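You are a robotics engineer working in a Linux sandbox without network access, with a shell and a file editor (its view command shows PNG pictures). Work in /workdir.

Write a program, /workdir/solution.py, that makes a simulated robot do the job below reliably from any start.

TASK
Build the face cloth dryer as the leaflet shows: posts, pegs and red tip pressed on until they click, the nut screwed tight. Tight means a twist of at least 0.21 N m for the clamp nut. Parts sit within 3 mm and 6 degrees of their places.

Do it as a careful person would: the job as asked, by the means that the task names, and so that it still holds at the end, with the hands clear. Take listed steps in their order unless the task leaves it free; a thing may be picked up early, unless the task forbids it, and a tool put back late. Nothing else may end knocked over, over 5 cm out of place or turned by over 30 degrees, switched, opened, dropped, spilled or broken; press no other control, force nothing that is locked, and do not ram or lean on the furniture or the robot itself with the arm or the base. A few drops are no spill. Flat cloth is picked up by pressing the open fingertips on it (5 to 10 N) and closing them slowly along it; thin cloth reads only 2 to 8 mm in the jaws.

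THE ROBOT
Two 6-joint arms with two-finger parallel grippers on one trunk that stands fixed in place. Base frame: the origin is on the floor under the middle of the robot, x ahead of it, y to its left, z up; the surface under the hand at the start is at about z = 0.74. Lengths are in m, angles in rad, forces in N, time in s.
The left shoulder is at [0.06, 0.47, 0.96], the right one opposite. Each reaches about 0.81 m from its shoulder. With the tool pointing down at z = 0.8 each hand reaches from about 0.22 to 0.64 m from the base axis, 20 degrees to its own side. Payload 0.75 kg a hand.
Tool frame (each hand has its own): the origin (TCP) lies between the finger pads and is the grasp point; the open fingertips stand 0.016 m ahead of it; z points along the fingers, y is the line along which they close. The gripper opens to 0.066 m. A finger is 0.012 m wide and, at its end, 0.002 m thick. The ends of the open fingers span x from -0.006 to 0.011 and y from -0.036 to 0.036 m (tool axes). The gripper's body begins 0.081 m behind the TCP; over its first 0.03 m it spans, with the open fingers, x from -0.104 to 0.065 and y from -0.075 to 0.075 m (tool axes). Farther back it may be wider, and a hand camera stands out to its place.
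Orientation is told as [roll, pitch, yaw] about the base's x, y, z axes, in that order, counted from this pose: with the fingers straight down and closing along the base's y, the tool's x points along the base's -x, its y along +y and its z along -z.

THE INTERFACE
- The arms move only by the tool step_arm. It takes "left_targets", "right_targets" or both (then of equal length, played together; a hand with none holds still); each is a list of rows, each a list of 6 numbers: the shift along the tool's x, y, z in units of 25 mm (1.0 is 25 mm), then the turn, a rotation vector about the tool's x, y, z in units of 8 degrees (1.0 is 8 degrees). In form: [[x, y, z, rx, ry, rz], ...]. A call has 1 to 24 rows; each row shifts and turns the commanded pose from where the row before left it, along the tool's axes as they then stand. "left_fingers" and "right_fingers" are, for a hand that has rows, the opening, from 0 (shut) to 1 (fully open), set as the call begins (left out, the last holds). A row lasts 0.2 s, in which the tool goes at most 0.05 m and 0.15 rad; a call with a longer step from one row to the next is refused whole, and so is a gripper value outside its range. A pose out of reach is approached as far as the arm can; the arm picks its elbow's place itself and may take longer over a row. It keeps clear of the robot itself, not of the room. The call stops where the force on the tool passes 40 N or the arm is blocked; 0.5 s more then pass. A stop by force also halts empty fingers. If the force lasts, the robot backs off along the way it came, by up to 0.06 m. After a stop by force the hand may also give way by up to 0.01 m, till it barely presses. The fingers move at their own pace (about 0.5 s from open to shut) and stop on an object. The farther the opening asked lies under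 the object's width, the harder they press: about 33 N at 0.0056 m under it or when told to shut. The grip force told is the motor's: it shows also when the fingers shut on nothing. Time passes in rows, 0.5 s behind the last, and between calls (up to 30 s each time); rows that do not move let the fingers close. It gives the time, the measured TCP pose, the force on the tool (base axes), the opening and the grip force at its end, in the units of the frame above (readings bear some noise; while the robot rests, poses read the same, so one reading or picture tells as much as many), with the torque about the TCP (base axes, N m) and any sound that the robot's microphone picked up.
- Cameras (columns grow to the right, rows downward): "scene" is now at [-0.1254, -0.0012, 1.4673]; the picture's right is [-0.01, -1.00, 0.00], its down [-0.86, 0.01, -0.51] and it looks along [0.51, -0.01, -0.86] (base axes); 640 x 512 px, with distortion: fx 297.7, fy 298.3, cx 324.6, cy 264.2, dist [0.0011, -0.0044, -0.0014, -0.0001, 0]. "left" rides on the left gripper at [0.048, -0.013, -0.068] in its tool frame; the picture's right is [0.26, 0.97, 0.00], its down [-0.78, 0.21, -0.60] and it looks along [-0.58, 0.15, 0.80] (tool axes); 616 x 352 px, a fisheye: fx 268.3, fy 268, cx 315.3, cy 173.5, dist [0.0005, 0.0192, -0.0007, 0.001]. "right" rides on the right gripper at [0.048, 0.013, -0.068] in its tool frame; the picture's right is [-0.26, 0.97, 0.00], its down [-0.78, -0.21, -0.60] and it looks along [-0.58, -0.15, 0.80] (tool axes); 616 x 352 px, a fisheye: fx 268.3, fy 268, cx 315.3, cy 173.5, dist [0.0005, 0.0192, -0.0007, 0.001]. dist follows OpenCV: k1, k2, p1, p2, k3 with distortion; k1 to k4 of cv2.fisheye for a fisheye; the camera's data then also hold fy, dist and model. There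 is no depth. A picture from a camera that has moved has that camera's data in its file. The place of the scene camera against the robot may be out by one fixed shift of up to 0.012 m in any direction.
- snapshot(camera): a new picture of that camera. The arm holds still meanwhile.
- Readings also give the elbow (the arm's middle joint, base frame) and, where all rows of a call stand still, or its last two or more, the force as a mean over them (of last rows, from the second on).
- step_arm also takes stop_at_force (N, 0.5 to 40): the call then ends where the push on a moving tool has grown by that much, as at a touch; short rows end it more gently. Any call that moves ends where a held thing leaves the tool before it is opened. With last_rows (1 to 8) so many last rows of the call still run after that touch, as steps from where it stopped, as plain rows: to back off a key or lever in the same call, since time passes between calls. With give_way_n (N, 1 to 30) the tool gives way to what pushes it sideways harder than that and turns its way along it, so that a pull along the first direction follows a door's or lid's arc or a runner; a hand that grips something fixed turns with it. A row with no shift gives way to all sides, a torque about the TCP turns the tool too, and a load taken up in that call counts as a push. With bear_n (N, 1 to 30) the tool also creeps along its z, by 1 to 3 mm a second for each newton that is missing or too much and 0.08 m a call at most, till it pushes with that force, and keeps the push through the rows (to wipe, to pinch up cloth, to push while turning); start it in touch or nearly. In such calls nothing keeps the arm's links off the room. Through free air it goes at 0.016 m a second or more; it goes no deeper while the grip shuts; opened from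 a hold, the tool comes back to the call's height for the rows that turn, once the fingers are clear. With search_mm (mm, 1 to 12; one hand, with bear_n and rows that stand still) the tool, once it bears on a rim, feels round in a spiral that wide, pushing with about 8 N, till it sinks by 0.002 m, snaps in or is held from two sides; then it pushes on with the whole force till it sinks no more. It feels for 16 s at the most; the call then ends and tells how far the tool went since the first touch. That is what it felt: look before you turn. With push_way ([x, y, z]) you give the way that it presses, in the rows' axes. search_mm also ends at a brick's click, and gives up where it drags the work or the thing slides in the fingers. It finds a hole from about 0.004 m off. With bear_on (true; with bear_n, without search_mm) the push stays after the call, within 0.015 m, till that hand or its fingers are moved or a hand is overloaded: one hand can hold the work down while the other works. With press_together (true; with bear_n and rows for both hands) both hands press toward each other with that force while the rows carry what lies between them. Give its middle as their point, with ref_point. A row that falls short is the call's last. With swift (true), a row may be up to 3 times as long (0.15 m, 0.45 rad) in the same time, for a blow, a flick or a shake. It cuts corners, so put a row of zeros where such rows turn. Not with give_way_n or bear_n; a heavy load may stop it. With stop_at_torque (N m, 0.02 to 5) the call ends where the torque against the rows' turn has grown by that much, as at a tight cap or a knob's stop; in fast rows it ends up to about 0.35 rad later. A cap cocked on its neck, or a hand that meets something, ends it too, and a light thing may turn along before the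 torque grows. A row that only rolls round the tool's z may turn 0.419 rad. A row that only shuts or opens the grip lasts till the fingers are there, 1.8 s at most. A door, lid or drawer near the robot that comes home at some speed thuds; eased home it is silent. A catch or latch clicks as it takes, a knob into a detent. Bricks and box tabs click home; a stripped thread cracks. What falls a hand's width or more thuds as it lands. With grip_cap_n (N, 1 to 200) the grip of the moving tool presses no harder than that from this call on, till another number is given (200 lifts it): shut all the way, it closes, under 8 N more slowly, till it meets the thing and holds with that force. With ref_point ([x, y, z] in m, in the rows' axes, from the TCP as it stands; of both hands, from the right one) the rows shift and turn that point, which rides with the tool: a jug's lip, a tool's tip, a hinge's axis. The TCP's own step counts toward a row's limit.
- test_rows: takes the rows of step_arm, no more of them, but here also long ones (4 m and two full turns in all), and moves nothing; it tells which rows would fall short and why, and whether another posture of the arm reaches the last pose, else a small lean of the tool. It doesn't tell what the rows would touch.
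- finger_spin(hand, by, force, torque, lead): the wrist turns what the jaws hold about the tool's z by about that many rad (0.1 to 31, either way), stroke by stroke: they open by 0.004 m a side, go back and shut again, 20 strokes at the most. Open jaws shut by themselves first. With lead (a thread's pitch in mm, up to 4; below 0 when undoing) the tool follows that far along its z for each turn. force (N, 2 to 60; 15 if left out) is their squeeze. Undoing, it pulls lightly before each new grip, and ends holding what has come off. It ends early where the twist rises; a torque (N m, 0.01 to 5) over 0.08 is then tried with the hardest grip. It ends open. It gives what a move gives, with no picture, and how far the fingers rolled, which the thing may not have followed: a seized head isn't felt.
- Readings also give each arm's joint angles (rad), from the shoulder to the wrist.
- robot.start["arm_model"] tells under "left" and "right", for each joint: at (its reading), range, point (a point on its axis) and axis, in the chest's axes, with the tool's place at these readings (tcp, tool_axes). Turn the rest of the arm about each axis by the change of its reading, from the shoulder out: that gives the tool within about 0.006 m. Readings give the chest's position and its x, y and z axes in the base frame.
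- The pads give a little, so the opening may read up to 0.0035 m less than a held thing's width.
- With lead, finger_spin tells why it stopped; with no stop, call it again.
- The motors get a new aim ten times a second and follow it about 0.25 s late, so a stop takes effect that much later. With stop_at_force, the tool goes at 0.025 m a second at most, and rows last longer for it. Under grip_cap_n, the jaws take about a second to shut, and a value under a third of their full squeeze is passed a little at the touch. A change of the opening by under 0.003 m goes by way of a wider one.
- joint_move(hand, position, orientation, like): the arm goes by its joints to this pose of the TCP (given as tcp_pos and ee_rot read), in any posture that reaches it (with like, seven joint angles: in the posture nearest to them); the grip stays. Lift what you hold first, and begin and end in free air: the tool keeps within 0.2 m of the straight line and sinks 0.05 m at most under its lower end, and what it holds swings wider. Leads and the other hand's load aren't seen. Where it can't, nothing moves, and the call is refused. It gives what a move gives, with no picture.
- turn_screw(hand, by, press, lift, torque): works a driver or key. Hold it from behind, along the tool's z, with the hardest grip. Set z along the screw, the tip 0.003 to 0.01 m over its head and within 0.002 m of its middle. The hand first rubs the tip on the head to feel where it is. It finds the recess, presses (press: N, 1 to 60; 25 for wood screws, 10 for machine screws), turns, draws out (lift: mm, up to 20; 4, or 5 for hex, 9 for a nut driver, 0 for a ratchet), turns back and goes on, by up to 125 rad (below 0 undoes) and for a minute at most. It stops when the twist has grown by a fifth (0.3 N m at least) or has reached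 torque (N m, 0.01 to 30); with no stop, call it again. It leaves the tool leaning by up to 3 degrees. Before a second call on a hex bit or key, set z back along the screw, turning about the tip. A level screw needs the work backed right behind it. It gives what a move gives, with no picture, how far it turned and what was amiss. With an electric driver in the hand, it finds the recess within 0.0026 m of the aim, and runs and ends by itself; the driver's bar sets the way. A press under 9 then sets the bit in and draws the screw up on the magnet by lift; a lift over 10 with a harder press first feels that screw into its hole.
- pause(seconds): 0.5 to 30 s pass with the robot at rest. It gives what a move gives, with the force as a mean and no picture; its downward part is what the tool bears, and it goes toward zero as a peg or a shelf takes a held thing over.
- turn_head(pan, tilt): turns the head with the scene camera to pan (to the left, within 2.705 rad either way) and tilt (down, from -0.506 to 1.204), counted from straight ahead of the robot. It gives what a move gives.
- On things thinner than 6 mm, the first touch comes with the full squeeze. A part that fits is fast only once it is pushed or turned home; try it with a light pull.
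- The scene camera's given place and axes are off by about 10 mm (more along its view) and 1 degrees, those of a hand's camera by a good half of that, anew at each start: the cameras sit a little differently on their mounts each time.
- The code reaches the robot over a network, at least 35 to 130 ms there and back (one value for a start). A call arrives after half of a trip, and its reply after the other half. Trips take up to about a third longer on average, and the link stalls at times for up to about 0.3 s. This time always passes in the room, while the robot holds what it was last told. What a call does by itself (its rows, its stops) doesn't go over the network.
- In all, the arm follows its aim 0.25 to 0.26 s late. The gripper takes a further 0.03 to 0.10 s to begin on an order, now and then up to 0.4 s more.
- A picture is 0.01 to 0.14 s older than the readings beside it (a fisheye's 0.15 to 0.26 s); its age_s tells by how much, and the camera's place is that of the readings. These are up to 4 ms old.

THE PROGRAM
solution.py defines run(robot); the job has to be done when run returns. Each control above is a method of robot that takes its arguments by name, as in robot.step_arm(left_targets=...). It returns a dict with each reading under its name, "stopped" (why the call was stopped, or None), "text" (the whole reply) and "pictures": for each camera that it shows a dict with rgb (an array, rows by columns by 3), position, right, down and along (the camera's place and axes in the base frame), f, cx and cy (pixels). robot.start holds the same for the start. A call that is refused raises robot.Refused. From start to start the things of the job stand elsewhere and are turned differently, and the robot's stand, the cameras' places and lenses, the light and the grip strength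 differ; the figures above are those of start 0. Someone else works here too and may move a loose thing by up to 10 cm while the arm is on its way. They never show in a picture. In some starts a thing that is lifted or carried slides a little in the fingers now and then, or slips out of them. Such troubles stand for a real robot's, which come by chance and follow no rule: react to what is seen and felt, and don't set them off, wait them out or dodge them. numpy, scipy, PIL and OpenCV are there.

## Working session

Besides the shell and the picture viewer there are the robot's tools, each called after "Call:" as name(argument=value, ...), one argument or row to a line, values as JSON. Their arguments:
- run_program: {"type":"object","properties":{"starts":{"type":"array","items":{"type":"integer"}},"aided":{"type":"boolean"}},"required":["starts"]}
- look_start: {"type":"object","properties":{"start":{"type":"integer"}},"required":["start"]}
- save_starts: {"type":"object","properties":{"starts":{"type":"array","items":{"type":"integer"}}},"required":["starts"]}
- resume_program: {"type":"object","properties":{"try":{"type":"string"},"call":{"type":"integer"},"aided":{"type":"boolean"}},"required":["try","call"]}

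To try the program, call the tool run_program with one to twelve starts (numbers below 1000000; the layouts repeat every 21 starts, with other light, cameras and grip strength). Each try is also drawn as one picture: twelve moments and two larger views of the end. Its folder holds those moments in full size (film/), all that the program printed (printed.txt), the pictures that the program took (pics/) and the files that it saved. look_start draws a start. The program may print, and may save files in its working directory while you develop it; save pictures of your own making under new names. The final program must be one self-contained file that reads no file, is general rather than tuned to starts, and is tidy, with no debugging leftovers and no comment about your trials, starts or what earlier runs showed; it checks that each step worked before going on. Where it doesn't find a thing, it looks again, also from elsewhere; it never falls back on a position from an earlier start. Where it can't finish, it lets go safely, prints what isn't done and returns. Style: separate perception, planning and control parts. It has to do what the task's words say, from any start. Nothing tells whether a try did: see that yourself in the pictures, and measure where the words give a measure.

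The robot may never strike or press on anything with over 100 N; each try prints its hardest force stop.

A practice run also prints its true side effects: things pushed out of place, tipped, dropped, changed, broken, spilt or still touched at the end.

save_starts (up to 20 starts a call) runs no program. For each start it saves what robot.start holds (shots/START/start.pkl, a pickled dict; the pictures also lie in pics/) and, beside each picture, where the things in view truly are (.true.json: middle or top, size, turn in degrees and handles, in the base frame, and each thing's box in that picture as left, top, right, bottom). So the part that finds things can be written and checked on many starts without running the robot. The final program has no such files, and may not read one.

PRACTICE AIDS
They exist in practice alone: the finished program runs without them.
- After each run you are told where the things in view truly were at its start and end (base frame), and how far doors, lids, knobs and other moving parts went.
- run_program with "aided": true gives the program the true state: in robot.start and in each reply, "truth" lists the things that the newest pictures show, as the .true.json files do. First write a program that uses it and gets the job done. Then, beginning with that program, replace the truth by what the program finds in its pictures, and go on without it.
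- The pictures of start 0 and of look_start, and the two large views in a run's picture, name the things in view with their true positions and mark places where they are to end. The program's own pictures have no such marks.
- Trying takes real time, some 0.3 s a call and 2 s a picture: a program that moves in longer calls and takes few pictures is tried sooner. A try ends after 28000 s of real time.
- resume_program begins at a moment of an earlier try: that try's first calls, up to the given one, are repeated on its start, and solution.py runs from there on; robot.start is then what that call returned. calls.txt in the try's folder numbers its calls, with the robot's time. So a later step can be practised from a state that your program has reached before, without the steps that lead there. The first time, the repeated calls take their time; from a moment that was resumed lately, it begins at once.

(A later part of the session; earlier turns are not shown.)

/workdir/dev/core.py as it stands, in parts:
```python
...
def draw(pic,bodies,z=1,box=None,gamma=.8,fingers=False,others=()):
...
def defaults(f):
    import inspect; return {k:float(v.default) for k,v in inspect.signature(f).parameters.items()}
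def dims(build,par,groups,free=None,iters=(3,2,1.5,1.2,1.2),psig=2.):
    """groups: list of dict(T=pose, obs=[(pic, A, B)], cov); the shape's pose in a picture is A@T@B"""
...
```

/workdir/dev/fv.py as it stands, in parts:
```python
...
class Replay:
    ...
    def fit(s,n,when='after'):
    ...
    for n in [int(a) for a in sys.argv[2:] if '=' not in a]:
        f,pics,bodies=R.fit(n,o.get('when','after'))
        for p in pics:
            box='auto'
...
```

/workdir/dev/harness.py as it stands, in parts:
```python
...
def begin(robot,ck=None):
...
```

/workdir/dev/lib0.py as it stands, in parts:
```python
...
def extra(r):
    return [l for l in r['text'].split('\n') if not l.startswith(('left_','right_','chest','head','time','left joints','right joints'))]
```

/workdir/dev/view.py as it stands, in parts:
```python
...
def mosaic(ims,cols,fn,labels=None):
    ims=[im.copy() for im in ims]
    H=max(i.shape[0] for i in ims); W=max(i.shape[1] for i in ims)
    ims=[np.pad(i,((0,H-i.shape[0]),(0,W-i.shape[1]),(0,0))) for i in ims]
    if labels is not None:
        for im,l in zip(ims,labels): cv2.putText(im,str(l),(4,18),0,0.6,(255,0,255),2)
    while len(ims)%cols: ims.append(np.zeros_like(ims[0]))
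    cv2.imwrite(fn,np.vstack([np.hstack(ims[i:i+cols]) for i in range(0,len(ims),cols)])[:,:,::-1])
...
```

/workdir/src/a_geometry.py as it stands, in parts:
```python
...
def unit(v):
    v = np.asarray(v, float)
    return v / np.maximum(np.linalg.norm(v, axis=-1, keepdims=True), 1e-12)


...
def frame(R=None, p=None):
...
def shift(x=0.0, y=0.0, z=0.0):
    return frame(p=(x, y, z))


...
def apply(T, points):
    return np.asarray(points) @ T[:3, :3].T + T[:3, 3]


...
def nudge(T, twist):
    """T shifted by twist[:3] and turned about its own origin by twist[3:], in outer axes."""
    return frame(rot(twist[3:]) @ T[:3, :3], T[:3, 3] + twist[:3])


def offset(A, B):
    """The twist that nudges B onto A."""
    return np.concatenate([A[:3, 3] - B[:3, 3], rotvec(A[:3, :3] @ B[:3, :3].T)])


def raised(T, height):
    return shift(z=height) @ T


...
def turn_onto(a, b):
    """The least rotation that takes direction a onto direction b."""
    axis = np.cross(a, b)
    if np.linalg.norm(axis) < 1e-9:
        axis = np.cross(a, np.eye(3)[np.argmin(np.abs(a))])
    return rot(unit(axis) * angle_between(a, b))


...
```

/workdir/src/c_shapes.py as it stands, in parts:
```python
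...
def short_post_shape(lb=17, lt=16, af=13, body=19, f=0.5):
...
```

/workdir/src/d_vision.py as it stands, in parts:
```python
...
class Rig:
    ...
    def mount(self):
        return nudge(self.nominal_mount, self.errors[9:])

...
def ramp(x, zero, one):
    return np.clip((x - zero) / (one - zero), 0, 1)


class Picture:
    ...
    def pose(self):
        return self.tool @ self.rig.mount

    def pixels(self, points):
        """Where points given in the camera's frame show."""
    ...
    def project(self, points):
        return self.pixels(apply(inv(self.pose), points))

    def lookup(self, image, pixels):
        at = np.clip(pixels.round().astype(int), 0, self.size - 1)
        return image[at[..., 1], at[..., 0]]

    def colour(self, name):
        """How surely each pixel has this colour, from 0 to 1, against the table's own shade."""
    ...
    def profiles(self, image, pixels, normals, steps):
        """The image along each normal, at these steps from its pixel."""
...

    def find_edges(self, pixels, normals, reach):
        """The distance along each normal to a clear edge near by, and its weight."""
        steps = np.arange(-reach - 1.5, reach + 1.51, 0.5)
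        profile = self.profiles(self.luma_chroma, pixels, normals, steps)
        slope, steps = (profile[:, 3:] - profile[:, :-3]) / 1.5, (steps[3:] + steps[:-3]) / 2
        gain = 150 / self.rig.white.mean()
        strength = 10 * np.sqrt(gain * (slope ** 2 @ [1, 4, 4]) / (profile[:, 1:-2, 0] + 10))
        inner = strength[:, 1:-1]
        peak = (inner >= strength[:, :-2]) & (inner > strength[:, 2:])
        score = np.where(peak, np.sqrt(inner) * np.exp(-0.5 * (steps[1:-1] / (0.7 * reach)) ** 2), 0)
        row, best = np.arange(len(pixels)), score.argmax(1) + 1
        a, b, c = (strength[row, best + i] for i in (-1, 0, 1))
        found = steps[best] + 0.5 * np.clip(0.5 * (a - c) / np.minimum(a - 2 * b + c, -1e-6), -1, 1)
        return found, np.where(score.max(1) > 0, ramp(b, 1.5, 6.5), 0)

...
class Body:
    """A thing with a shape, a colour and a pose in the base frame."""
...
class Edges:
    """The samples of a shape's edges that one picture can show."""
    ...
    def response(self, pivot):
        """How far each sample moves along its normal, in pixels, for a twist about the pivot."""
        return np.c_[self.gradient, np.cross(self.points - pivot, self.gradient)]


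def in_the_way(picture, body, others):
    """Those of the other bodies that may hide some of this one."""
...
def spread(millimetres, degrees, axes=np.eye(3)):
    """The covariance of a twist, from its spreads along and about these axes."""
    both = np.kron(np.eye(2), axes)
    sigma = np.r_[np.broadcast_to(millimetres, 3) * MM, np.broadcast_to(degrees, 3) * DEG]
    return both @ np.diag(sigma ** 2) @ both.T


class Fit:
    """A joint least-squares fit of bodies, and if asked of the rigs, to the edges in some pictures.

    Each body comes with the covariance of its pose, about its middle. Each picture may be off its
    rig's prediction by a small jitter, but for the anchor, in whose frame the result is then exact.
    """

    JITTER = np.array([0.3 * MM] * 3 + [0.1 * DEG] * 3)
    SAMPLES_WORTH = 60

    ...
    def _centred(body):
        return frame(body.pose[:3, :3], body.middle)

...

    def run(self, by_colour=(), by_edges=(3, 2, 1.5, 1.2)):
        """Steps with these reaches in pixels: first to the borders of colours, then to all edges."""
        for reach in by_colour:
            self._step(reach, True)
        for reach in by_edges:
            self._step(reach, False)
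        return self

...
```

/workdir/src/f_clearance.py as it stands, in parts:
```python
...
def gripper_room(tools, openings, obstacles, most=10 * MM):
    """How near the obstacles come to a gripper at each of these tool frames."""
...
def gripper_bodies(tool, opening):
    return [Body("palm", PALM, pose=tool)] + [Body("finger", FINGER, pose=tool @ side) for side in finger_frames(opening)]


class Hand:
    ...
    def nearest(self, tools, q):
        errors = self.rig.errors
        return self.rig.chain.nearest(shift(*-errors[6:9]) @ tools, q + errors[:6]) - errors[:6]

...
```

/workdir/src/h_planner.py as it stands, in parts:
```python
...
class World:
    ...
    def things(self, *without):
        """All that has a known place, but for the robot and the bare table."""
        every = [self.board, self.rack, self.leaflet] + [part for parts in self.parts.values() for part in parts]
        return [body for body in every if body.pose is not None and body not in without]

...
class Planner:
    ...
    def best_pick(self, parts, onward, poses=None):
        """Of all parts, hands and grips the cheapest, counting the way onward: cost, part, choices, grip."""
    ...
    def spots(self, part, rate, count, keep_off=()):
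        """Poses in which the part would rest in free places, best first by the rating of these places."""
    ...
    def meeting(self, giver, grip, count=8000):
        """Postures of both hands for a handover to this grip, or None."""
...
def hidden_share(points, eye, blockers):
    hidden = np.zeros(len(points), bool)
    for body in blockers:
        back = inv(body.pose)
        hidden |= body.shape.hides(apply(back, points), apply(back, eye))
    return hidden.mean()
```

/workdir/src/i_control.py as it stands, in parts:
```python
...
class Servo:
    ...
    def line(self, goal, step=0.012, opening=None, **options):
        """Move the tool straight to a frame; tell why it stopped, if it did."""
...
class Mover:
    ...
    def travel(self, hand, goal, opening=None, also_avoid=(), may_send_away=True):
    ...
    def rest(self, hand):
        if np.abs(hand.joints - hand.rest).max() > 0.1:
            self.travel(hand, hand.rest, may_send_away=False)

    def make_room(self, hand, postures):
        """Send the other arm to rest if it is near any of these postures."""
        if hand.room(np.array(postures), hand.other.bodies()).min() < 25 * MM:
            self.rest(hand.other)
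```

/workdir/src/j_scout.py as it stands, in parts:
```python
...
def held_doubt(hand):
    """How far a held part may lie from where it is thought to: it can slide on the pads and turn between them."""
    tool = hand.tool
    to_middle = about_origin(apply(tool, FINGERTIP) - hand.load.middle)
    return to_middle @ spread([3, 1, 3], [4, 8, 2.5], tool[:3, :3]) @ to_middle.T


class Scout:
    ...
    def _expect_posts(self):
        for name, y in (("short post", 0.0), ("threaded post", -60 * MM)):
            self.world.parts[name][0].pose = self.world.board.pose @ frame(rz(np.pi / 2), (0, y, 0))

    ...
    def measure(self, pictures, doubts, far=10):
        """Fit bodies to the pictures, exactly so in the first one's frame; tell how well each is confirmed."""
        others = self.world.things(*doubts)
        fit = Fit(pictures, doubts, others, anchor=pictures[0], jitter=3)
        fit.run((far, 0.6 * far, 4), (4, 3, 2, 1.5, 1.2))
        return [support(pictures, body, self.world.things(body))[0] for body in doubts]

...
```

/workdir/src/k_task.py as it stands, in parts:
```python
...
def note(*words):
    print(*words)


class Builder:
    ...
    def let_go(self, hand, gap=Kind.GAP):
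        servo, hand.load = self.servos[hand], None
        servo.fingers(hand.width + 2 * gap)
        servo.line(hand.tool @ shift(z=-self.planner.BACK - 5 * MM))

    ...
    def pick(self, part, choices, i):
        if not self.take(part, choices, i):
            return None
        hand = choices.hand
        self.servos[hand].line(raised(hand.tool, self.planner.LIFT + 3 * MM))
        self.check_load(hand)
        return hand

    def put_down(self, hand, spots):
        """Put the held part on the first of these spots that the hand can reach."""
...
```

View /workdir/v/a.png

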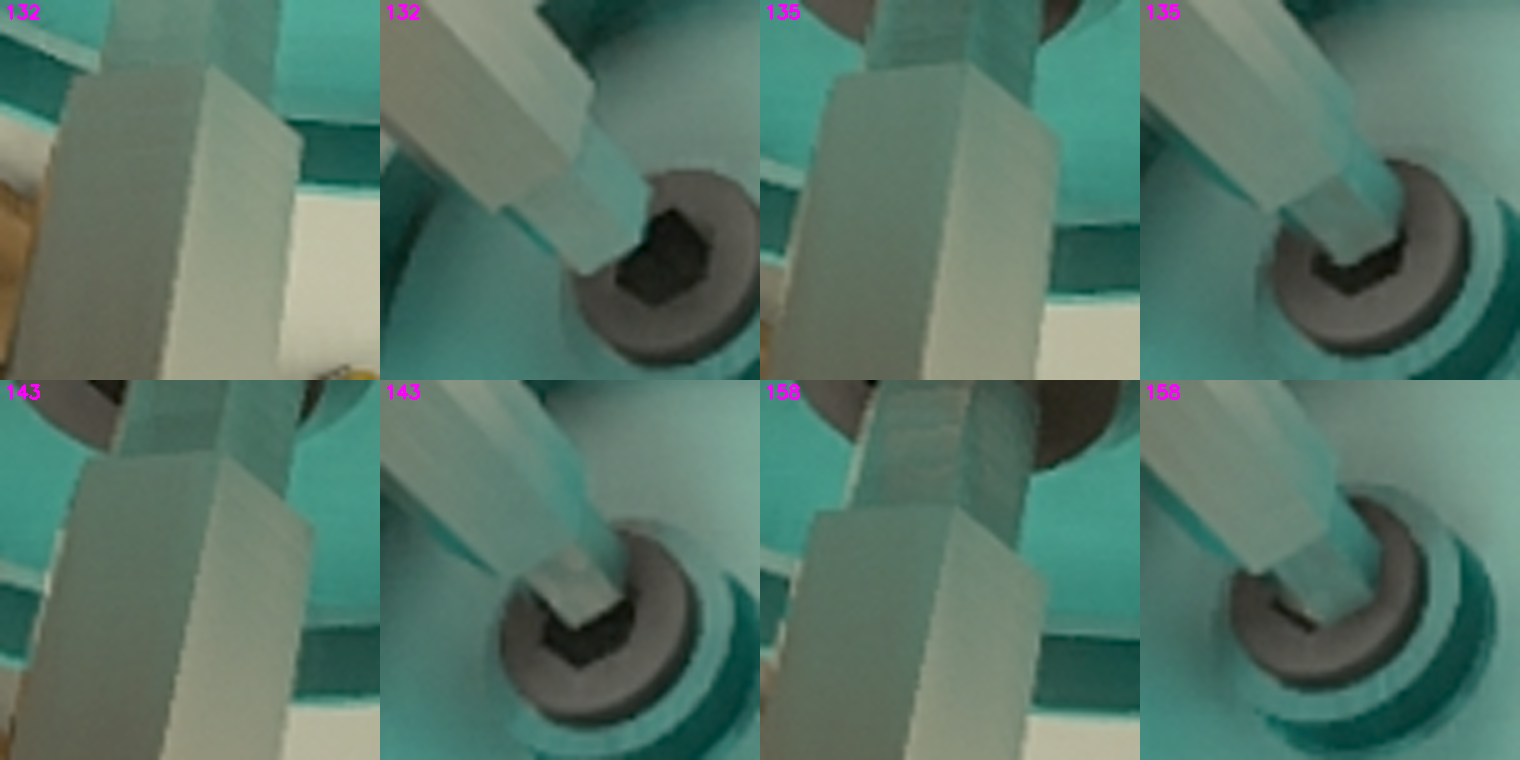

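```bash
cd /workdir; python - <<'EOF'
p='src/d_vision.py'; s=open(p).read()
old=s[s.index("    def find_edges(self"):s.index("        inner = strength[:, 1:-1]")]
new='''    def edge_strengths(self, pixels, normals, reach):
        """Steps of half a pixel along each normal, and how sharply the picture changes at each."""
        steps = np.arange(-reach - 1.5, reach + 1.51, 0.5)
        profile = self.profiles(self.luma_chroma, pixels, normals, steps)
        slope, gain = (profile[:, 3:] - profile[:, :-3]) / 1.5, 150 / self.rig.white.mean()
        return (steps[3:] + steps[:-3]) / 2, 10 * np.sqrt(gain * (slope ** 2 @ [1, 4, 4]) / (profile[:, 1:-2, 0] + 10))

    def find_edges(self, pixels, normals, reach):
        """The distance along each normal to a clear edge near by, and its weight."""
        steps, strength = self.edge_strengths(pixels, normals, reach)
'''
s=s.replace(old,new)
s=s.replace('''    def run(self, by_colour=()''','''    def explore(self, rng, reach=24):
        """Jump each body to the best match of its edges among many poses that its doubt allows."""
        for body, first in zip(self.bodies, self.first_poses):
            effects, matches = [], []
            for picture in self.pictures:
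                edges = Edges(picture, body.shape, body.pose, in_the_way(picture, body, self.bodies + self.others))
                if len(edges) > 5:
                    effects.append(edges.response(body.middle))
                    matches.append(edge_matches(picture, edges, body.colour, reach))
            if effects:
                own = self.columns[id(body)]
                twist = best_twist(np.vstack(effects), np.vstack(matches), offset(first, self._centred(body)),
                                   np.linalg.inv(self.prior[np.ix_(own, own)]), rng)
                body.pose = nudge(self._centred(body), twist) @ shift(*-body.shape.middle)
        return self

    def run(self, by_colour=()''')
s=s.replace('''class Fit:
''','''def edge_matches(picture, edges, colour, reach):
    """For each sample and each half pixel along its normal, how like that sample the picture is there."""
    steps, strength = picture.edge_strengths(edges.pixels, edges.normals, reach)
    peak = strength / np.maximum(cv2.dilate(strength, np.ones((1, 7), np.uint8)), 1e-3)
    match = ramp(strength, 1, 5) * ramp(peak, 0.5, 1)
    if colour not in (None, "white", "dark"):
        inside = picture.profiles(picture.colour(colour), edges.pixels, edges.normals, steps - 2)
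        match *= 0.3 + 0.7 * ramp(inside, 0.1, 0.5)
    clear = picture.lookup(picture.clear, edges.pixels[:, None] + edges.normals[:, None] * steps[None, :, None])
    return np.where(clear, match, 0.35).astype(np.float32)


def best_twist(effects, matches, expected, doubt, rng):
    """The twist that moves the samples onto the best matches; none, unless it is clearly better."""
    root, rows, middle = np.linalg.cholesky(doubt), np.arange(len(effects)), matches.shape[1] // 2
    stiffness = np.linalg.inv(doubt)

    def score(twists, blur):
        blurred = cv2.GaussianBlur(matches, (8 * int(2 * blur + 1) + 1, 1), 2 * blur)
        at = np.clip((2 * twists @ effects.T + middle + 0.5).astype(int), 0, 2 * middle)
        strain = (((twists - expected) @ stiffness) * (twists - expected)).sum(1)
        return blurred[rows, at].sum(1) * max(1, blur) - 0.5 * strain

    twists = np.vstack([np.zeros(6), expected + 1.3 * rng.normal(size=(3000, 6)) @ root.T])
    for keep, blur in ((300, 3), (200, 2), (120, 1.4), (80, 1), (50, 0.7), (30, 0.5), (20, 0.4)):
        twists = np.vstack([np.zeros(6), twists[np.argsort(-score(twists, blur))[:keep]]])
        scatter = np.linalg.inv(stiffness + effects.T @ effects / len(effects) / (0.35 * blur) ** 2)
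        steps = rng.normal(size=(len(twists), 16, 6)) @ np.linalg.cholesky(scatter).T * rng.random((len(twists), 16, 1))
        steps[:, 0] = 0
        tried = twists[:, None] + steps
        twists = tried[np.arange(len(tried)), score(tried.reshape(-1, 6), blur).reshape(-1, 16).argmax(1)]
    scores = score(np.vstack([np.zeros(6), twists]), 0.4)
    return twists[scores[1:].argmax()] if scores.max() > scores[0] + 2 else np.zeros(6)


class Fit:
''')
open(p,'w').write(s)
p='src/j_scout.py'; s=open(p).read()
s=s.replace('''        fit.run((far, 0.6 * far, 4), (4, 3, 2, 1.5, 1.2))
''','''        fit.run((far, 0.6 * far, 4), (4, 3, 2))
        for _ in range(2):
            fit.explore(self.rng).run((), (2, 1.5, 1.2))
''')
open(p,'w').write(s)
p='dev/fv.py'; s=open(p).read()
s=s.replace("        f,pics,bodies=R.fit(n,o.get('when','after'))\n","""        f,pics,bodies=R.fit(n,'before' if o.get('redo') else o.get('when','after'))
        if o.get('redo'):
            old=[b.pose for b in bodies]; t=time.time(); r=R.B.scout.measure(pics,dict(zip(bodies,f['doubts'].values())),**f['k'])
            print(n,np.round(f['r'],2),np.round(r,2),*[np.round(offset(b.pose,T)/([MM]*3+[DEG]*3),1) for b,T in zip(bodies,old)],'%.1fs'%(time.time()-t))
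""")
open(p,'w').write(s)
EOF
cd dev; python fv.py 012 132 135 143 158 z=380 w=110 at=[0,0,12] redo=1
```

```text
Traceback (most recent call last):
  File "/workdir/dev/fv.py", line 31, in <module>
    old=[b.pose for b in bodies]; t=time.time(); r=R.B.scout.measure(pics,dict(zip(bodies,f['doubts'].values())),**f['k'])
                                                   ~~~~~~~~~~~~~~~~~^^^^^^^^^^^^^^^^^^^^^^^^^^^^^^^^^^^^^^^^^^^^^^^^^^^^^^
  File "/workdir/src/j_scout.py", line 136, in measure
    fit.explore(self.rng).run((), (2, 1.5, 1.2))
    ~~~~~~~~~~~^^^^^^^^^^
  File "/workdir/src/d_vision.py", line 388, in explore
    twist = best_twist(np.vstack(effects), np.vstack(matches), offset(first, self._centred(body)),
  File "/workdir/src/d_vision.py", line 276, in best_twist
    twists = np.vstack([np.zeros(6), twists[np.argsort(-score(twists, blur))[:keep]]])
                                                        ~~~~~^^^^^^^^^^^^^^
  File "/workdir/src/d_vision.py", line 272, in score
    return blurred[rows, at].sum(1) * max(1, blur) - 0.5 * strain
           ~~~~~~~^^^^^^^^^^
IndexError: index 100 is out of bounds for axis 1 with size 100
```

View /workdir/v/a.png

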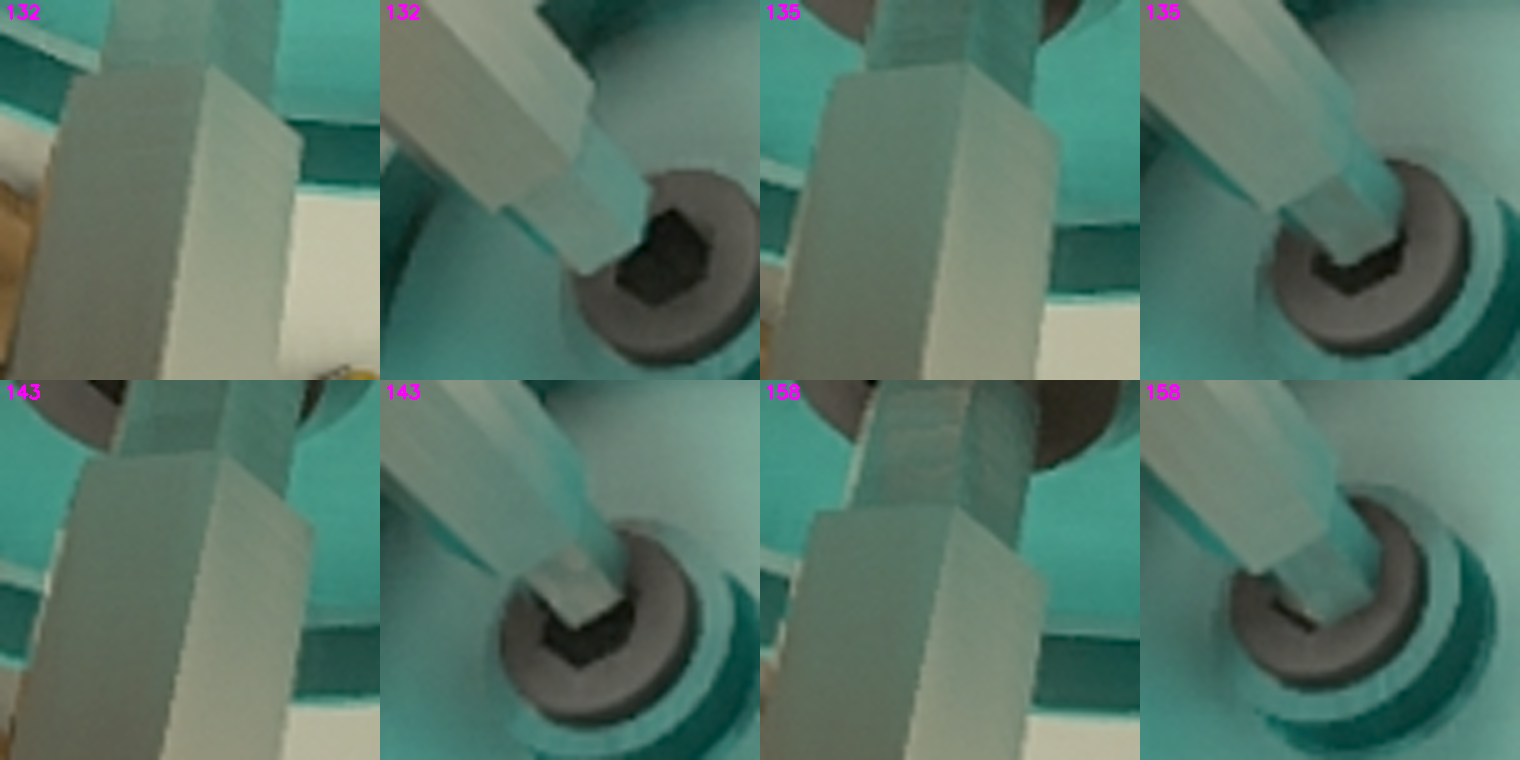

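```bash
cd /workdir; python - <<'EOF'
p='src/d_vision.py'; s=open(p).read()
s=s.replace("at = np.clip((2 * twists @ effects.T + middle + 0.5).astype(int), 0, 2 * middle)","at = np.clip((2 * twists @ effects.T + middle).astype(int), 0, 2 * middle - 1)")
open(p,'w').write(s)
EOF
cd dev; python fv.py 012 132 135 143 158 z=380 w=110 at=[0,0,12] redo=1
```

```text
132 [0.68 0.75] [0.68 0.76] [-1.2 -0.7 -0.6 -0.7  1.7 -0.2] [-1.8  1.4 -0.2  0.1  0.3 -0.1] 0.2s
135 [0.67 0.82] [0.68 0.79] [ 1.5 -0.2 -0.2  0.1  0.1 -0.4] [ 0.4 -0.4  0.5 -0.2  0.5 -0.3] 0.2s
143 [0.58 0.77] [0.73 0.79] [0.4 4.2 1.9 3.4 0.6 0.8] [-0.3  0.3  0.2 -0.1 -0.1  0.1] 0.2s
158 [0.62 0.78] [0.65 0.78] [0.5 1.1 5.5 1.2 0.6 0.2] [ 0.  -0.2 -0.3  0.1 -0.  -0. ] 0.2s
```

View /workdir/v/a.png

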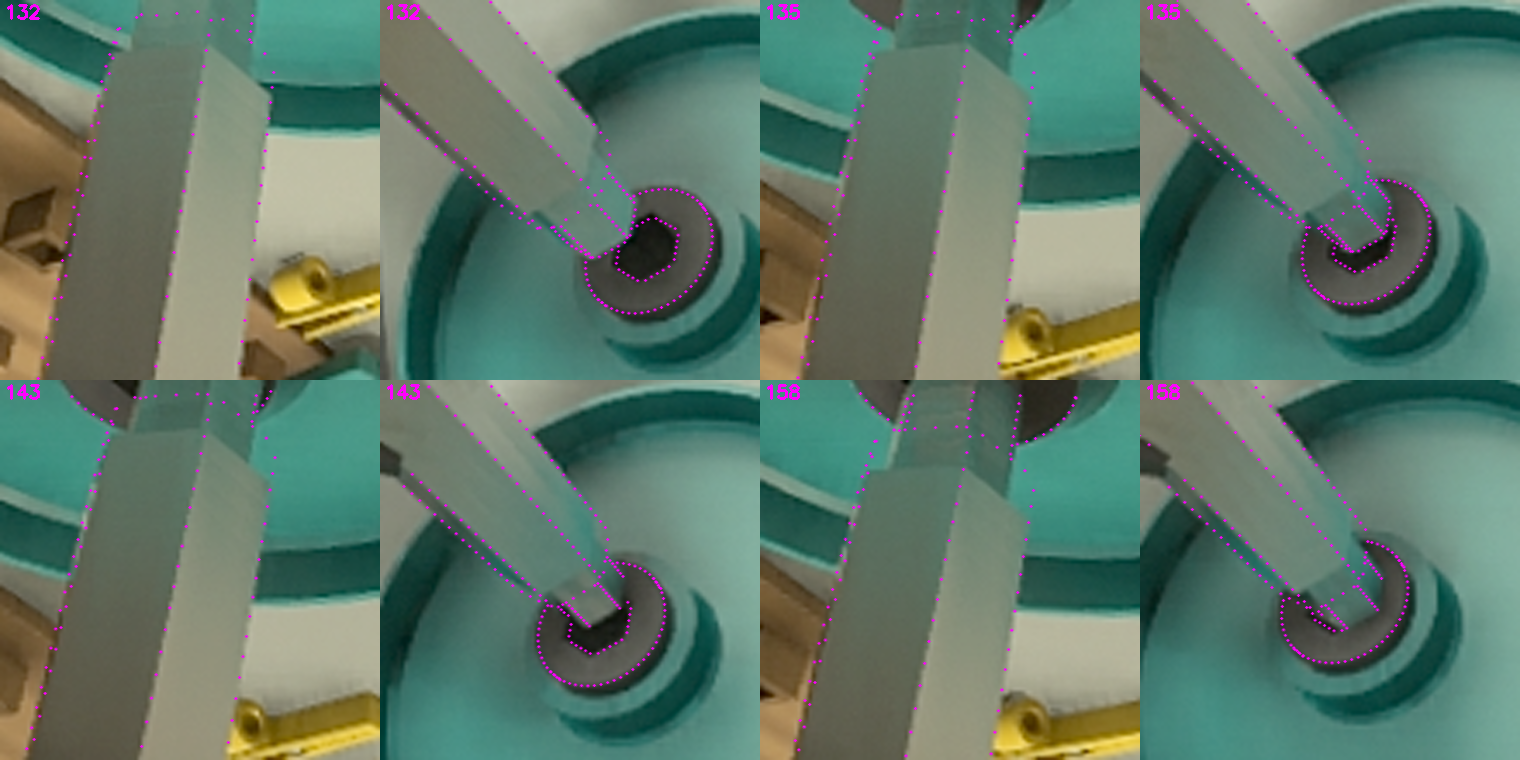

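```bash
cd /workdir/dev; cat > rd.py <<'EOF'
"""refit dims from logged fits"""
from fv import *
import copy
def groups_of(run,ns,name,pre=None):
    G=[]
    for n in ns:
        R=Replay(run); f,pics,bodies=R.fit(n); b=next(x for x in bodies if x.name==name)
        if pre:
            b.shape=pre; R.B.scout.measure(pics,{x:spread(3,2) if x is b else spread(1,.5) for x in bodies})
        G.append(dict(T=b.pose,cov=spread(2,3),obs=[(p,np.eye(4),np.eye(4),None,in_the_way(p,b,R.B.world.things(b))) for p in pics],n=n,name=name))
    return G
def show(G,shape,at,w,z=380,c=4,raw=False):
    ims=[];lab=[]
    for g in G:
        for o in g['obs']:
            p=o[0]; m=p.project(apply(g['T'],np.array(at)*MM)[None])[0].astype(int); m=np.clip(m,w//2,p.size-w//2)
            ims.append(draw(p,[] if raw else [Body('',shape,pose=g['T'])],z,(*(m-w//2),*(m+w//2)),gamma=.7,others=o[4])); lab.append(g['n'])
    mosaic(ims,c,'/workdir/v/a.png',lab)
EOF
python - <<'EOF'
from rd import *
par=defaults(short_post_shape); par.update(lb=24,af=13.5)
G=groups_of('012',[120,132,135,143,151,158],'short post',short_post_shape(**par))
par=dims(short_post_shape,par,G)
for g in G: print(g['n'],g['T'][:3,3])
show(G[:4],short_post_shape(**par),[0,0,15],110)
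F=groups_of('012',[39+12,70,101,132,135,143],'foot'); dims(foot_shape,defaults(foot_shape),F)
EOF
```

```text
short_post_shape lb=26.33, lt=14.64, af=13.59, body=18.58, f=-2.26(0.2) | mad 0.22
120 [0.467 0.334 0.748]
132 [ 0.398 -0.131  0.793]
135 [ 0.401 -0.122  0.774]
143 [ 0.4   -0.118  0.772]
151 [ 0.399 -0.124  0.772]
158 [ 0.402 -0.127  0.772]
foot_shape thick=8.68, boss=14.87, hole=14.10 | mad 0.14
```

View /workdir/v/a.png

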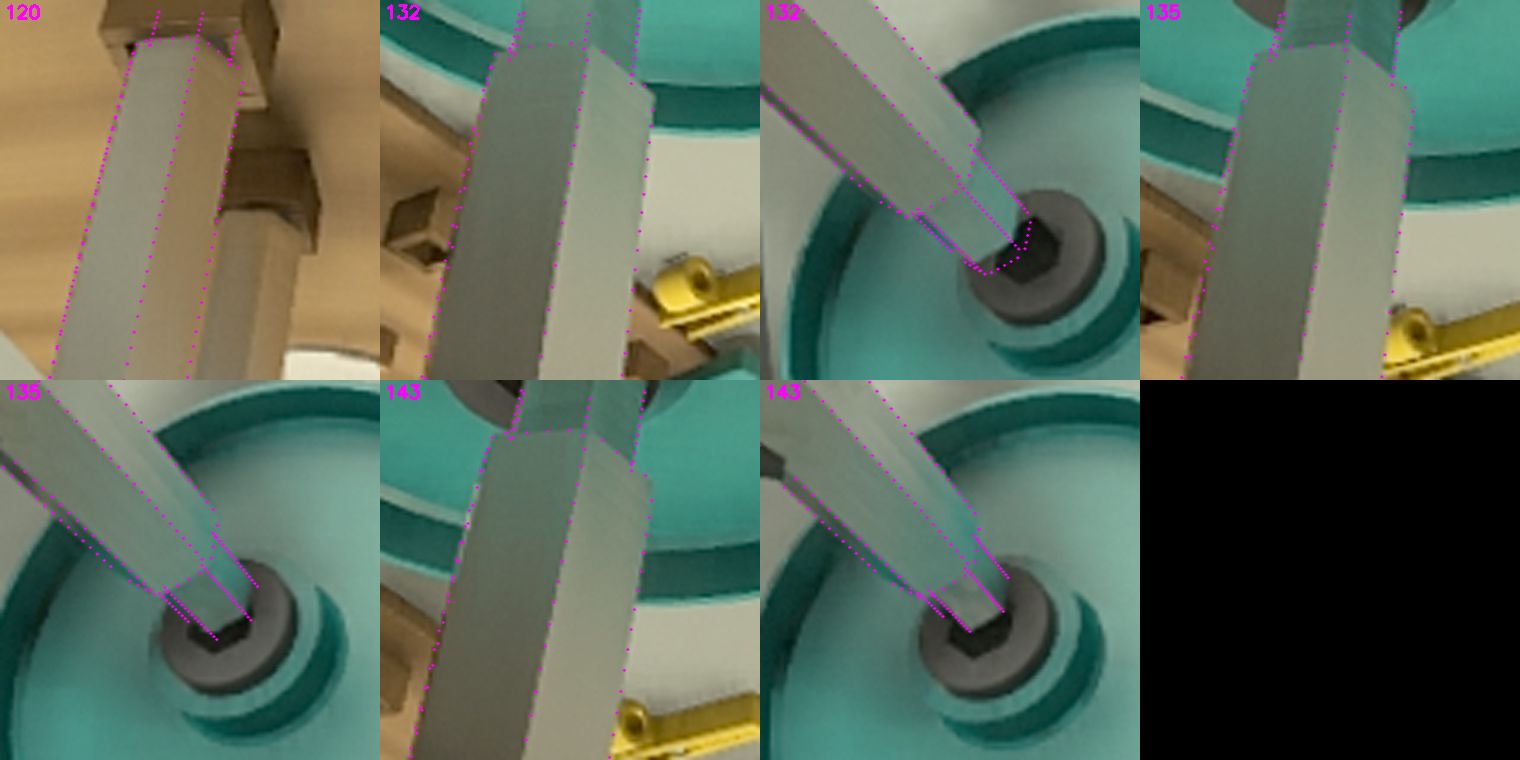

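```bash
cd /workdir; cat > solution.py <<'EOF'
import sys; sys.path.insert(0,'/workdir/dev')
from harness import *
def inspect(B,hand,at,el,az=None):
    part,eye=hand.load,hand.other; rng=B.rng
    for _ in range(60):
        a=rng.uniform(0,6.28) if az is None else az+rng.normal()*.15
        d=rz(a)@ry(-el*DEG)@EX
        sight=eye.rig.mount[:3,:3]@unit([0,-0.15,1]); Rm=rot(d*rng.uniform(0,6.28))@turn_onto(sight,-d)
        grip=frame(Rm,np.array(at)*MM+d*0.105-Rm@eye.rig.mount[:3,3])
        obs=gripper_bodies(hand.grip,hand.width)+[Body('',part.shape,pose=np.eye(4))]
        if gripper_room(grip[None],WIDE_OPEN,obs)[0]<7*MM or hidden_share(np.array([at])*MM+d*.01+rng.normal(size=(20,3))*.004,apply(grip,eye.rig.mount[:3,3]),obs[:3])>.1: continue
        m=B.planner.meeting(hand,grip)
        if not m: continue
        try:
            B.mover.make_room(hand,[m[0]]); B.mover.travel(hand,m[0])
            B.mover.travel(eye,eye.nearest(part.pose@grip,m[1]),WIDE_OPEN,may_send_away=False)
        except Trouble as t: core.note('skip',t); continue
        pics=[B.link.picture(eye),B.link.picture(hand)]
        r=B.scout.measure(pics,{part:held_doubt(hand)+spread(1.5,.5)},far=18); hand.grip=inv(part.pose)@hand.tool
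        core.note('view',part.name,at,el,np.round(r,2)); return
    core.note('no view',part.name,at,el)
def run(robot):
    B=begin(robot,'/workdir/runs/011_start0/ck_survey.pkl'); W=B.world
    for name,views in [('short post',[((0,0,8),0),((0,0,8),-40),((0,0,125),0),((0,0,125),40)]),('threaded post',[((0,0,8),0),((0,0,8),-40),((0,0,140),0),((0,0,140),40)]),
        ('coupler',[((0,0,2),-80),((0,0,2),-50)]),('hub',[((0,0,0),-80),((0,0,0),-45)]),('cover',[((0,0,0),-80),((0,0,0),-45)]),('dish',[((0,0,0),-50)]),
        ('nut',[((0,0,0),-80),((0,0,0),-50),((0,0,4),0)]),('red tip',[((0,0,0),-80),((0,0,0),-50),((0,0,4),0)]),
        ('arm',[((0,0,-8),0,0),((0,0,-8),-45,2.5),((0,0,-8),0,1.57),((94,0,15),0,0),((94,0,15),40,1)]),('peg',[((0,0,0),-80),((0,0,0),-45,3.14),((5,0,0),0,1.57)])]:
        try:
            hand=None
            while not hand:
                cost,part,ch,i=B.planner.best_pick(W.parts[name],{h:np.zeros(len(W.parts[name][0].kind.grips)) for h in W.hands})
                hand=B.pick(part,ch,i)
            for v in views: inspect(B,hand,*v)
            B.put_down(hand,B.planner.spots(part,lambda p:np.linalg.norm(p-hand.shoulder,axis=1),6))
            if 'post' in name: part.colour=None
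        except Exception: core.note(traceback.format_exc()); print(name,'failed'); break
EOF
```

```text
(no output)
```

Call:
resume_program(
  try="011_start0",
  call=37,
)

```text
start 0: the program ran to its end; ended at 110 s after 18 calls; force stops 0; side effects: dryer low is still touched; picture: runs/013_start0/film.png
truly, at the start (base frame, m): dryer foot middle [0.587, -0.046, 0.758], turned -85.0 degrees; drip dish middle [0.577, 0.288, 0.757], turned 2.0 degrees; arm hub middle [0.663, 0.113, 0.766], turned 81.0 degrees; dryer arm middle [0.403, -0.279, 0.753], turned -86.0 degrees; dryer arm middle [0.343, -0.253, 0.745], turned 91.0 degrees; dryer arm middle [0.451, -0.291, 0.753], turned 148.0 degrees; dryer arm middle [0.319, -0.477, 0.742], turned -56.0 degrees; dryer arm middle [0.621, -0.257, 0.753], turned -68.0 degrees; dryer arm middle [0.404, -0.095, 0.745], turned -131.0 degrees; hub cover middle [0.467, 0.147, 0.756], turned 58.0 degrees; short post middle [0.468, 0.335, 0.814], turned -90.0 degrees; post coupler middle [0.416, 0.026, 0.759], turned -106.0 degrees; threaded post middle [0.468, 0.275, 0.829], turned -90.0 degrees; hanging peg middle [0.628, -0.379, 0.755], turned 73.0 degrees; hanging peg middle [0.558, -0.197, 0.747], turned 14.0 degrees; hanging peg middle [0.625, -0.2, 0.747], turned 67.0 degrees
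truly, at the end (base frame, m): dryer foot middle [0.587, -0.046, 0.758], turned -85.0 degrees; drip dish middle [0.577, 0.288, 0.757], turned 2.0 degrees; arm hub middle [0.663, 0.113, 0.766], turned 81.0 degrees; dryer arm middle [0.403, -0.279, 0.753], turned -86.0 degrees; dryer arm middle [0.343, -0.253, 0.745], turned 91.0 degrees; dryer arm middle [0.451, -0.291, 0.753], turned 148.0 degrees; dryer arm middle [0.319, -0.477, 0.742], turned -56.0 degrees; dryer arm middle [0.621, -0.257, 0.753], turned -68.0 degrees; dryer arm middle [0.404, -0.095, 0.745], turned -131.0 degrees; hub cover middle [0.467, 0.147, 0.756], turned 58.0 degrees; short post middle [0.455, 0.003, 0.836], turned -162.0 degrees; post coupler middle [0.416, 0.026, 0.759], turned -106.0 degrees; threaded post middle [0.468, 0.275, 0.829], turned -90.0 degrees; hanging peg middle [0.628, -0.379, 0.755], turned 73.0 degrees; hanging peg middle [0.558, -0.197, 0.747], turned 14.0 degrees; hanging peg middle [0.625, -0.2, 0.747], turned 67.0 degrees
short post failed
```

```bash
cd /workdir/runs/013_start0; cut -c1-300 notes.txt; cd ../../dev; python - <<'EOF'
from fv import *
R=Replay('013')
for n,(nm,k,r) in enumerate(R.L[1:],38): print(n,nm,len(k.get('left_targets',k.get('right_targets',[]))),r.get('left_tcp_pos'),r.get('right_tcp_pos'),r.get('left_opening'),r.get('stopped'),extra(r) if nm!='snapshot' else '')
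EOF
```

```text
[39 79s 2c]   look short post 0.69 [-0.2  7.1 -0.5  2.6 -0.1  1. ]
[43 84s 2c]   grip short post left miss [-0.4  0.3  0.8] width 17.7/19.0
[49 96s 2c] view short post (0, 0, 8) 0 [0.56]
[55 110s 3c] view short post (0, 0, 8) -40 [0.57]
[55 110s 3c] no view short post (0, 0, 125) 0
[55 110s 3c] no view short post (0, 0, 125) 40
[55 110s 3c] Traceback (most recent call last):
  File "solution.py", line 34, in run
    B.put_down(hand,B.planner.spots(part,lambda p:np.linalg.norm(p-hand.shoulder,axis=1),6))
    ~~~~~~~~~~^^^^^^^^^^^^^^^^^^^^^^^^^^^^^^^^^^^^^^^^^^^^^^^^^^^^^^^^^^^^^^^^^^^^^^^^^^^^^^
  File "/workdir/src/k_task.py", line 90, in put_down
    raise Trouble(f"there is no place for the {part.name}")
core.Trouble: there is no place for the short post

38 step_arm 12 [0.4872, 0.3324, 0.9072] [0.2965, -0.5053, 1.1881] 0.0661 None []
39 snapshot 0 None None None None 
40 step_arm 5 [0.4776, 0.335, 0.8661] [0.2965, -0.5053, 1.1879] 0.028 None []
41 step_arm 2 [0.4762, 0.335, 0.8639] [0.2965, -0.5053, 1.1877] 0.028 None []
42 step_arm 4 [0.474, 0.3352, 0.853] [0.2964, -0.5053, 1.1876] 0.028 None []
43 step_arm 1 [0.4737, 0.3343, 0.8527] [0.2964, -0.5052, 1.1875] 0.0177 None []
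44 step_arm 5 [0.4753, 0.333, 0.8906] [0.2963, -0.5052, 1.1874] 0.0177 None []
45 step_arm 14 [0.4219, -0.0445, 0.9316] [0.2962, -0.5052, 1.1873] 0.0177 None []
46 step_arm 24 [0.4229, -0.0446, 0.9315] [0.423, -0.1221, 0.8626] 0.0177 None []
47 step_arm 1 [0.423, -0.0446, 0.9314] [0.4233, -0.1218, 0.8624] 0.0177 None []
48 snapshot 0 None None None None 
49 snapshot 0 None None None None 
50 step_arm 24 [0.4255, 0.0275, 0.8476] [0.4242, -0.1214, 0.8625] 0.0177 None []
51 step_arm 1 [0.4252, 0.0276, 0.8473] [0.4242, -0.1214, 0.8625] 0.0177 None []
52 step_arm 24 [0.4241, 0.028, 0.8457] [0.4878, -0.0793, 0.8891] 0.0177 None []
53 step_arm 4 [0.4239, 0.028, 0.8454] [0.4806, -0.0643, 0.8383] 0.0177 None []
54 snapshot 0 None None None None 
55 snapshot 0 None None None None 
```

```bash
cd /workdir/dev; python fv.py 013 49 55 z=380 w=130 at=[0,0,12] raw=1; cd ..; python - <<'EOF'
s=open('solution.py').read()
s=s.replace("""            B.put_down(hand,B.planner.spots(part,lambda p:np.linalg.norm(p-hand.shoulder,axis=1),6))
            if 'post' in name: part.colour=None
""","""            B.mover.rest(hand.other); B.mover.travel(hand,q0); B.servos[hand].line(raised(hand.tool,-.035),step=.005); B.let_go(hand); part.pose=ch.poses[i]
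""").replace("            for v in views","            q0=hand.joints\n            for v in views")
s=s.replace("{h:np.zeros(len(W.parts[name][0].kind.grips)) for h in W.hands}","{h:(30*np.abs(W.parts[name][0].kind.grips[:,2,3]-.065)+np.abs(W.parts[name][0].kind.grips[:,2,2]) if 'post' in name else 30*np.abs(W.parts[name][0].kind.grips[:,0,3]-.046) if name=='arm' else 30*np.abs(W.parts[name][0].kind.grips[:,2,3]-.025) if name=='peg' else np.zeros(len(W.parts[name][0].kind.grips))) for h in W.hands}")
s=s.replace("[('short post',[((0,0,8),0),((0,0,8),-40),","[('short post',[((0,0,8),0),((0,0,8),-40),").replace("; break","; return")
open('solution.py','w').write(s)
EOF
```

```text
(no output)
```

View /workdir/v/a.png

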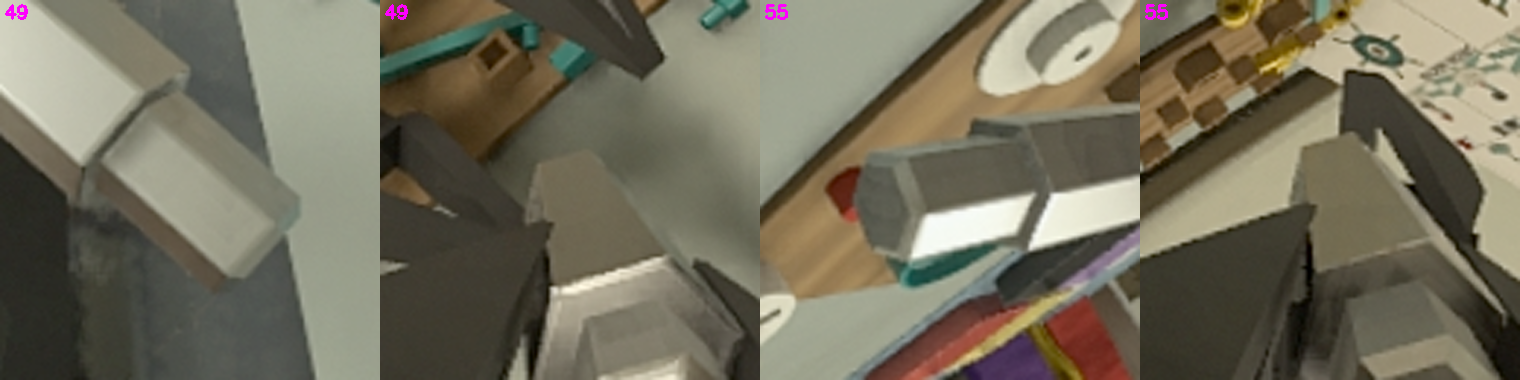

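Call:
resume_program(
  try="011_start0",
  call=37,
)

```text
start 0: the program ran to its end; ended at 304 s after 97 calls; force stops 0; side effects: dryer joint is still touched; picture: runs/014_start0/film.png
truly, at the start (base frame, m): dryer foot middle [0.587, -0.046, 0.758], turned -85.0 degrees; drip dish middle [0.577, 0.288, 0.757], turned 2.0 degrees; arm hub middle [0.663, 0.113, 0.766], turned 81.0 degrees; dryer arm middle [0.403, -0.279, 0.753], turned -86.0 degrees; dryer arm middle [0.343, -0.253, 0.745], turned 91.0 degrees; dryer arm middle [0.451, -0.291, 0.753], turned 148.0 degrees; dryer arm middle [0.319, -0.477, 0.742], turned -56.0 degrees; dryer arm middle [0.621, -0.257, 0.753], turned -68.0 degrees; dryer arm middle [0.404, -0.095, 0.745], turned -131.0 degrees; hub cover middle [0.467, 0.147, 0.756], turned 58.0 degrees; short post middle [0.468, 0.335, 0.814], turned -90.0 degrees; post coupler middle [0.416, 0.026, 0.759], turned -106.0 degrees; threaded post middle [0.468, 0.275, 0.829], turned -90.0 degrees; hanging peg middle [0.628, -0.379, 0.755], turned 73.0 degrees; hanging peg middle [0.558, -0.197, 0.747], turned 14.0 degrees; hanging peg middle [0.625, -0.2, 0.747], turned 67.0 degrees
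truly, at the end (base frame, m): dryer foot middle [0.587, -0.046, 0.758], turned -85.0 degrees; drip dish middle [0.577, 0.288, 0.757], turned 2.0 degrees; arm hub middle [0.663, 0.113, 0.766], turned 81.0 degrees; dryer arm middle [0.403, -0.279, 0.753], turned -86.0 degrees; dryer arm middle [0.343, -0.253, 0.745], turned 91.0 degrees; dryer arm middle [0.451, -0.291, 0.753], turned 148.0 degrees; dryer arm middle [0.319, -0.477, 0.742], turned -56.0 degrees; dryer arm middle [0.621, -0.257, 0.753], turned -68.0 degrees; dryer arm middle [0.404, -0.095, 0.745], turned -131.0 degrees; hub cover middle [0.467, 0.147, 0.756], turned 58.0 degrees; short post middle [0.45, 0.391, 0.763], turned -171.0 degrees; post coupler middle [0.434, -0.01, 0.846], turned 177.0 degrees; threaded post middle [0.433, 0.197, 0.757], turned 135.0 degrees; hanging peg middle [0.628, -0.379, 0.755], turned 73.0 degrees; hanging peg middle [0.558, -0.197, 0.747], turned 14.0 degrees; hanging peg middle [0.625, -0.2, 0.747], turned 67.0 degrees
coupler failed
```

```bash
cd /workdir/runs/014_start0; cut -c1-200 notes.txt | grep -v '^  *[~^F]'; cd ../../dev; cat > sv.py <<'EOF'
from fv import *
R=Replay(sys.argv[1]); ims=[];lab=[]; import re
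for l in open(R.d+'/notes.txt'):
    m=re.match(r'\[(\d+).*\] view (.*) (\(.*\))',l)
    if m and (len(sys.argv)<3 or m[2] in sys.argv[2].split(',')):
        f,pics,b=R.fit(int(m[1])); p=pics[0]; w={'hub':260,'cover':260,'dish':300}.get(m[2],130); c=np.clip(p.project(apply(b[0].pose,np.array(eval(m[3]))*MM)[None])[0].astype(int),w//2,p.size-w//2)
        ims.append(draw(p,[],300,(*(c-w//2),*(c+w//2)),gamma=.7)); lab.append(m[1]+m[2])
mosaic(ims,5,'/workdir/v/a.png',lab)
EOF
python sv.py 014
```

```text
[40 82s 2c]   look short post 0.92 [ 2.5  0.  -0.2  0.2 -0.3  3.1]
[46 90s 2c]   grip short post left miss [-0.8  1.2  0.3] width 18.1/19.0
[52 104s 2c] view short post (0, 0, 8) 0 [0.55]
[57 116s 2c] view short post (0, 0, 8) -40 [0.55]
[64 138s 3c] view short post (0, 0, 125) 0 [0.39]
[70 153s 3c] view short post (0, 0, 125) 40 [0.36]
[81 184s 4c]   look threaded post 0.86 [-0.6 -0.2  0.4 -1.1  0.7 -0.1]
[85 190s 4c]   grip threaded post left miss [ 1.   0.2 -0.1] width 18.1/19.0
[91 204s 5c] view threaded post (0, 0, 8) 0 [0.65]
[96 217s 5c] view threaded post (0, 0, 8) -40 [0.77]
[101 230s 6c] view threaded post (0, 0, 140) 0 [0.72]
[105 239s 7c] view threaded post (0, 0, 140) 40 [0.71]
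[114 266s 7c]   look coupler 0.89 [ 0.   0.7  1.1 -0.2  0.4 -3.7]
[120 273s 7c]   grip coupler right miss [-0.8  0.6 -0.9] width 25.5/26.8
[127 286s 8c] view coupler (0, 0, 2) -80 [0.8]
[133 301s 8c] view coupler (0, 0, 2) -50 [0.78]
[134 304s 8c] Traceback (most recent call last):
    B.mover.rest(hand.other); B.mover.travel(hand,q0); B.servos[hand].line(raised(hand.tool,-.035),step=.005); B.let_go(hand); part.pose=ch.poses[i]
    self.travel(hand, hand.rest, may_send_away=False)
    self.servos[hand].follow(path, opening if at_once else None)
    raise Trouble(f"the {self.hand.name} arm stopped on its way: {stopped}")
core.Trouble: the left arm stopped on its way: out of reach
```

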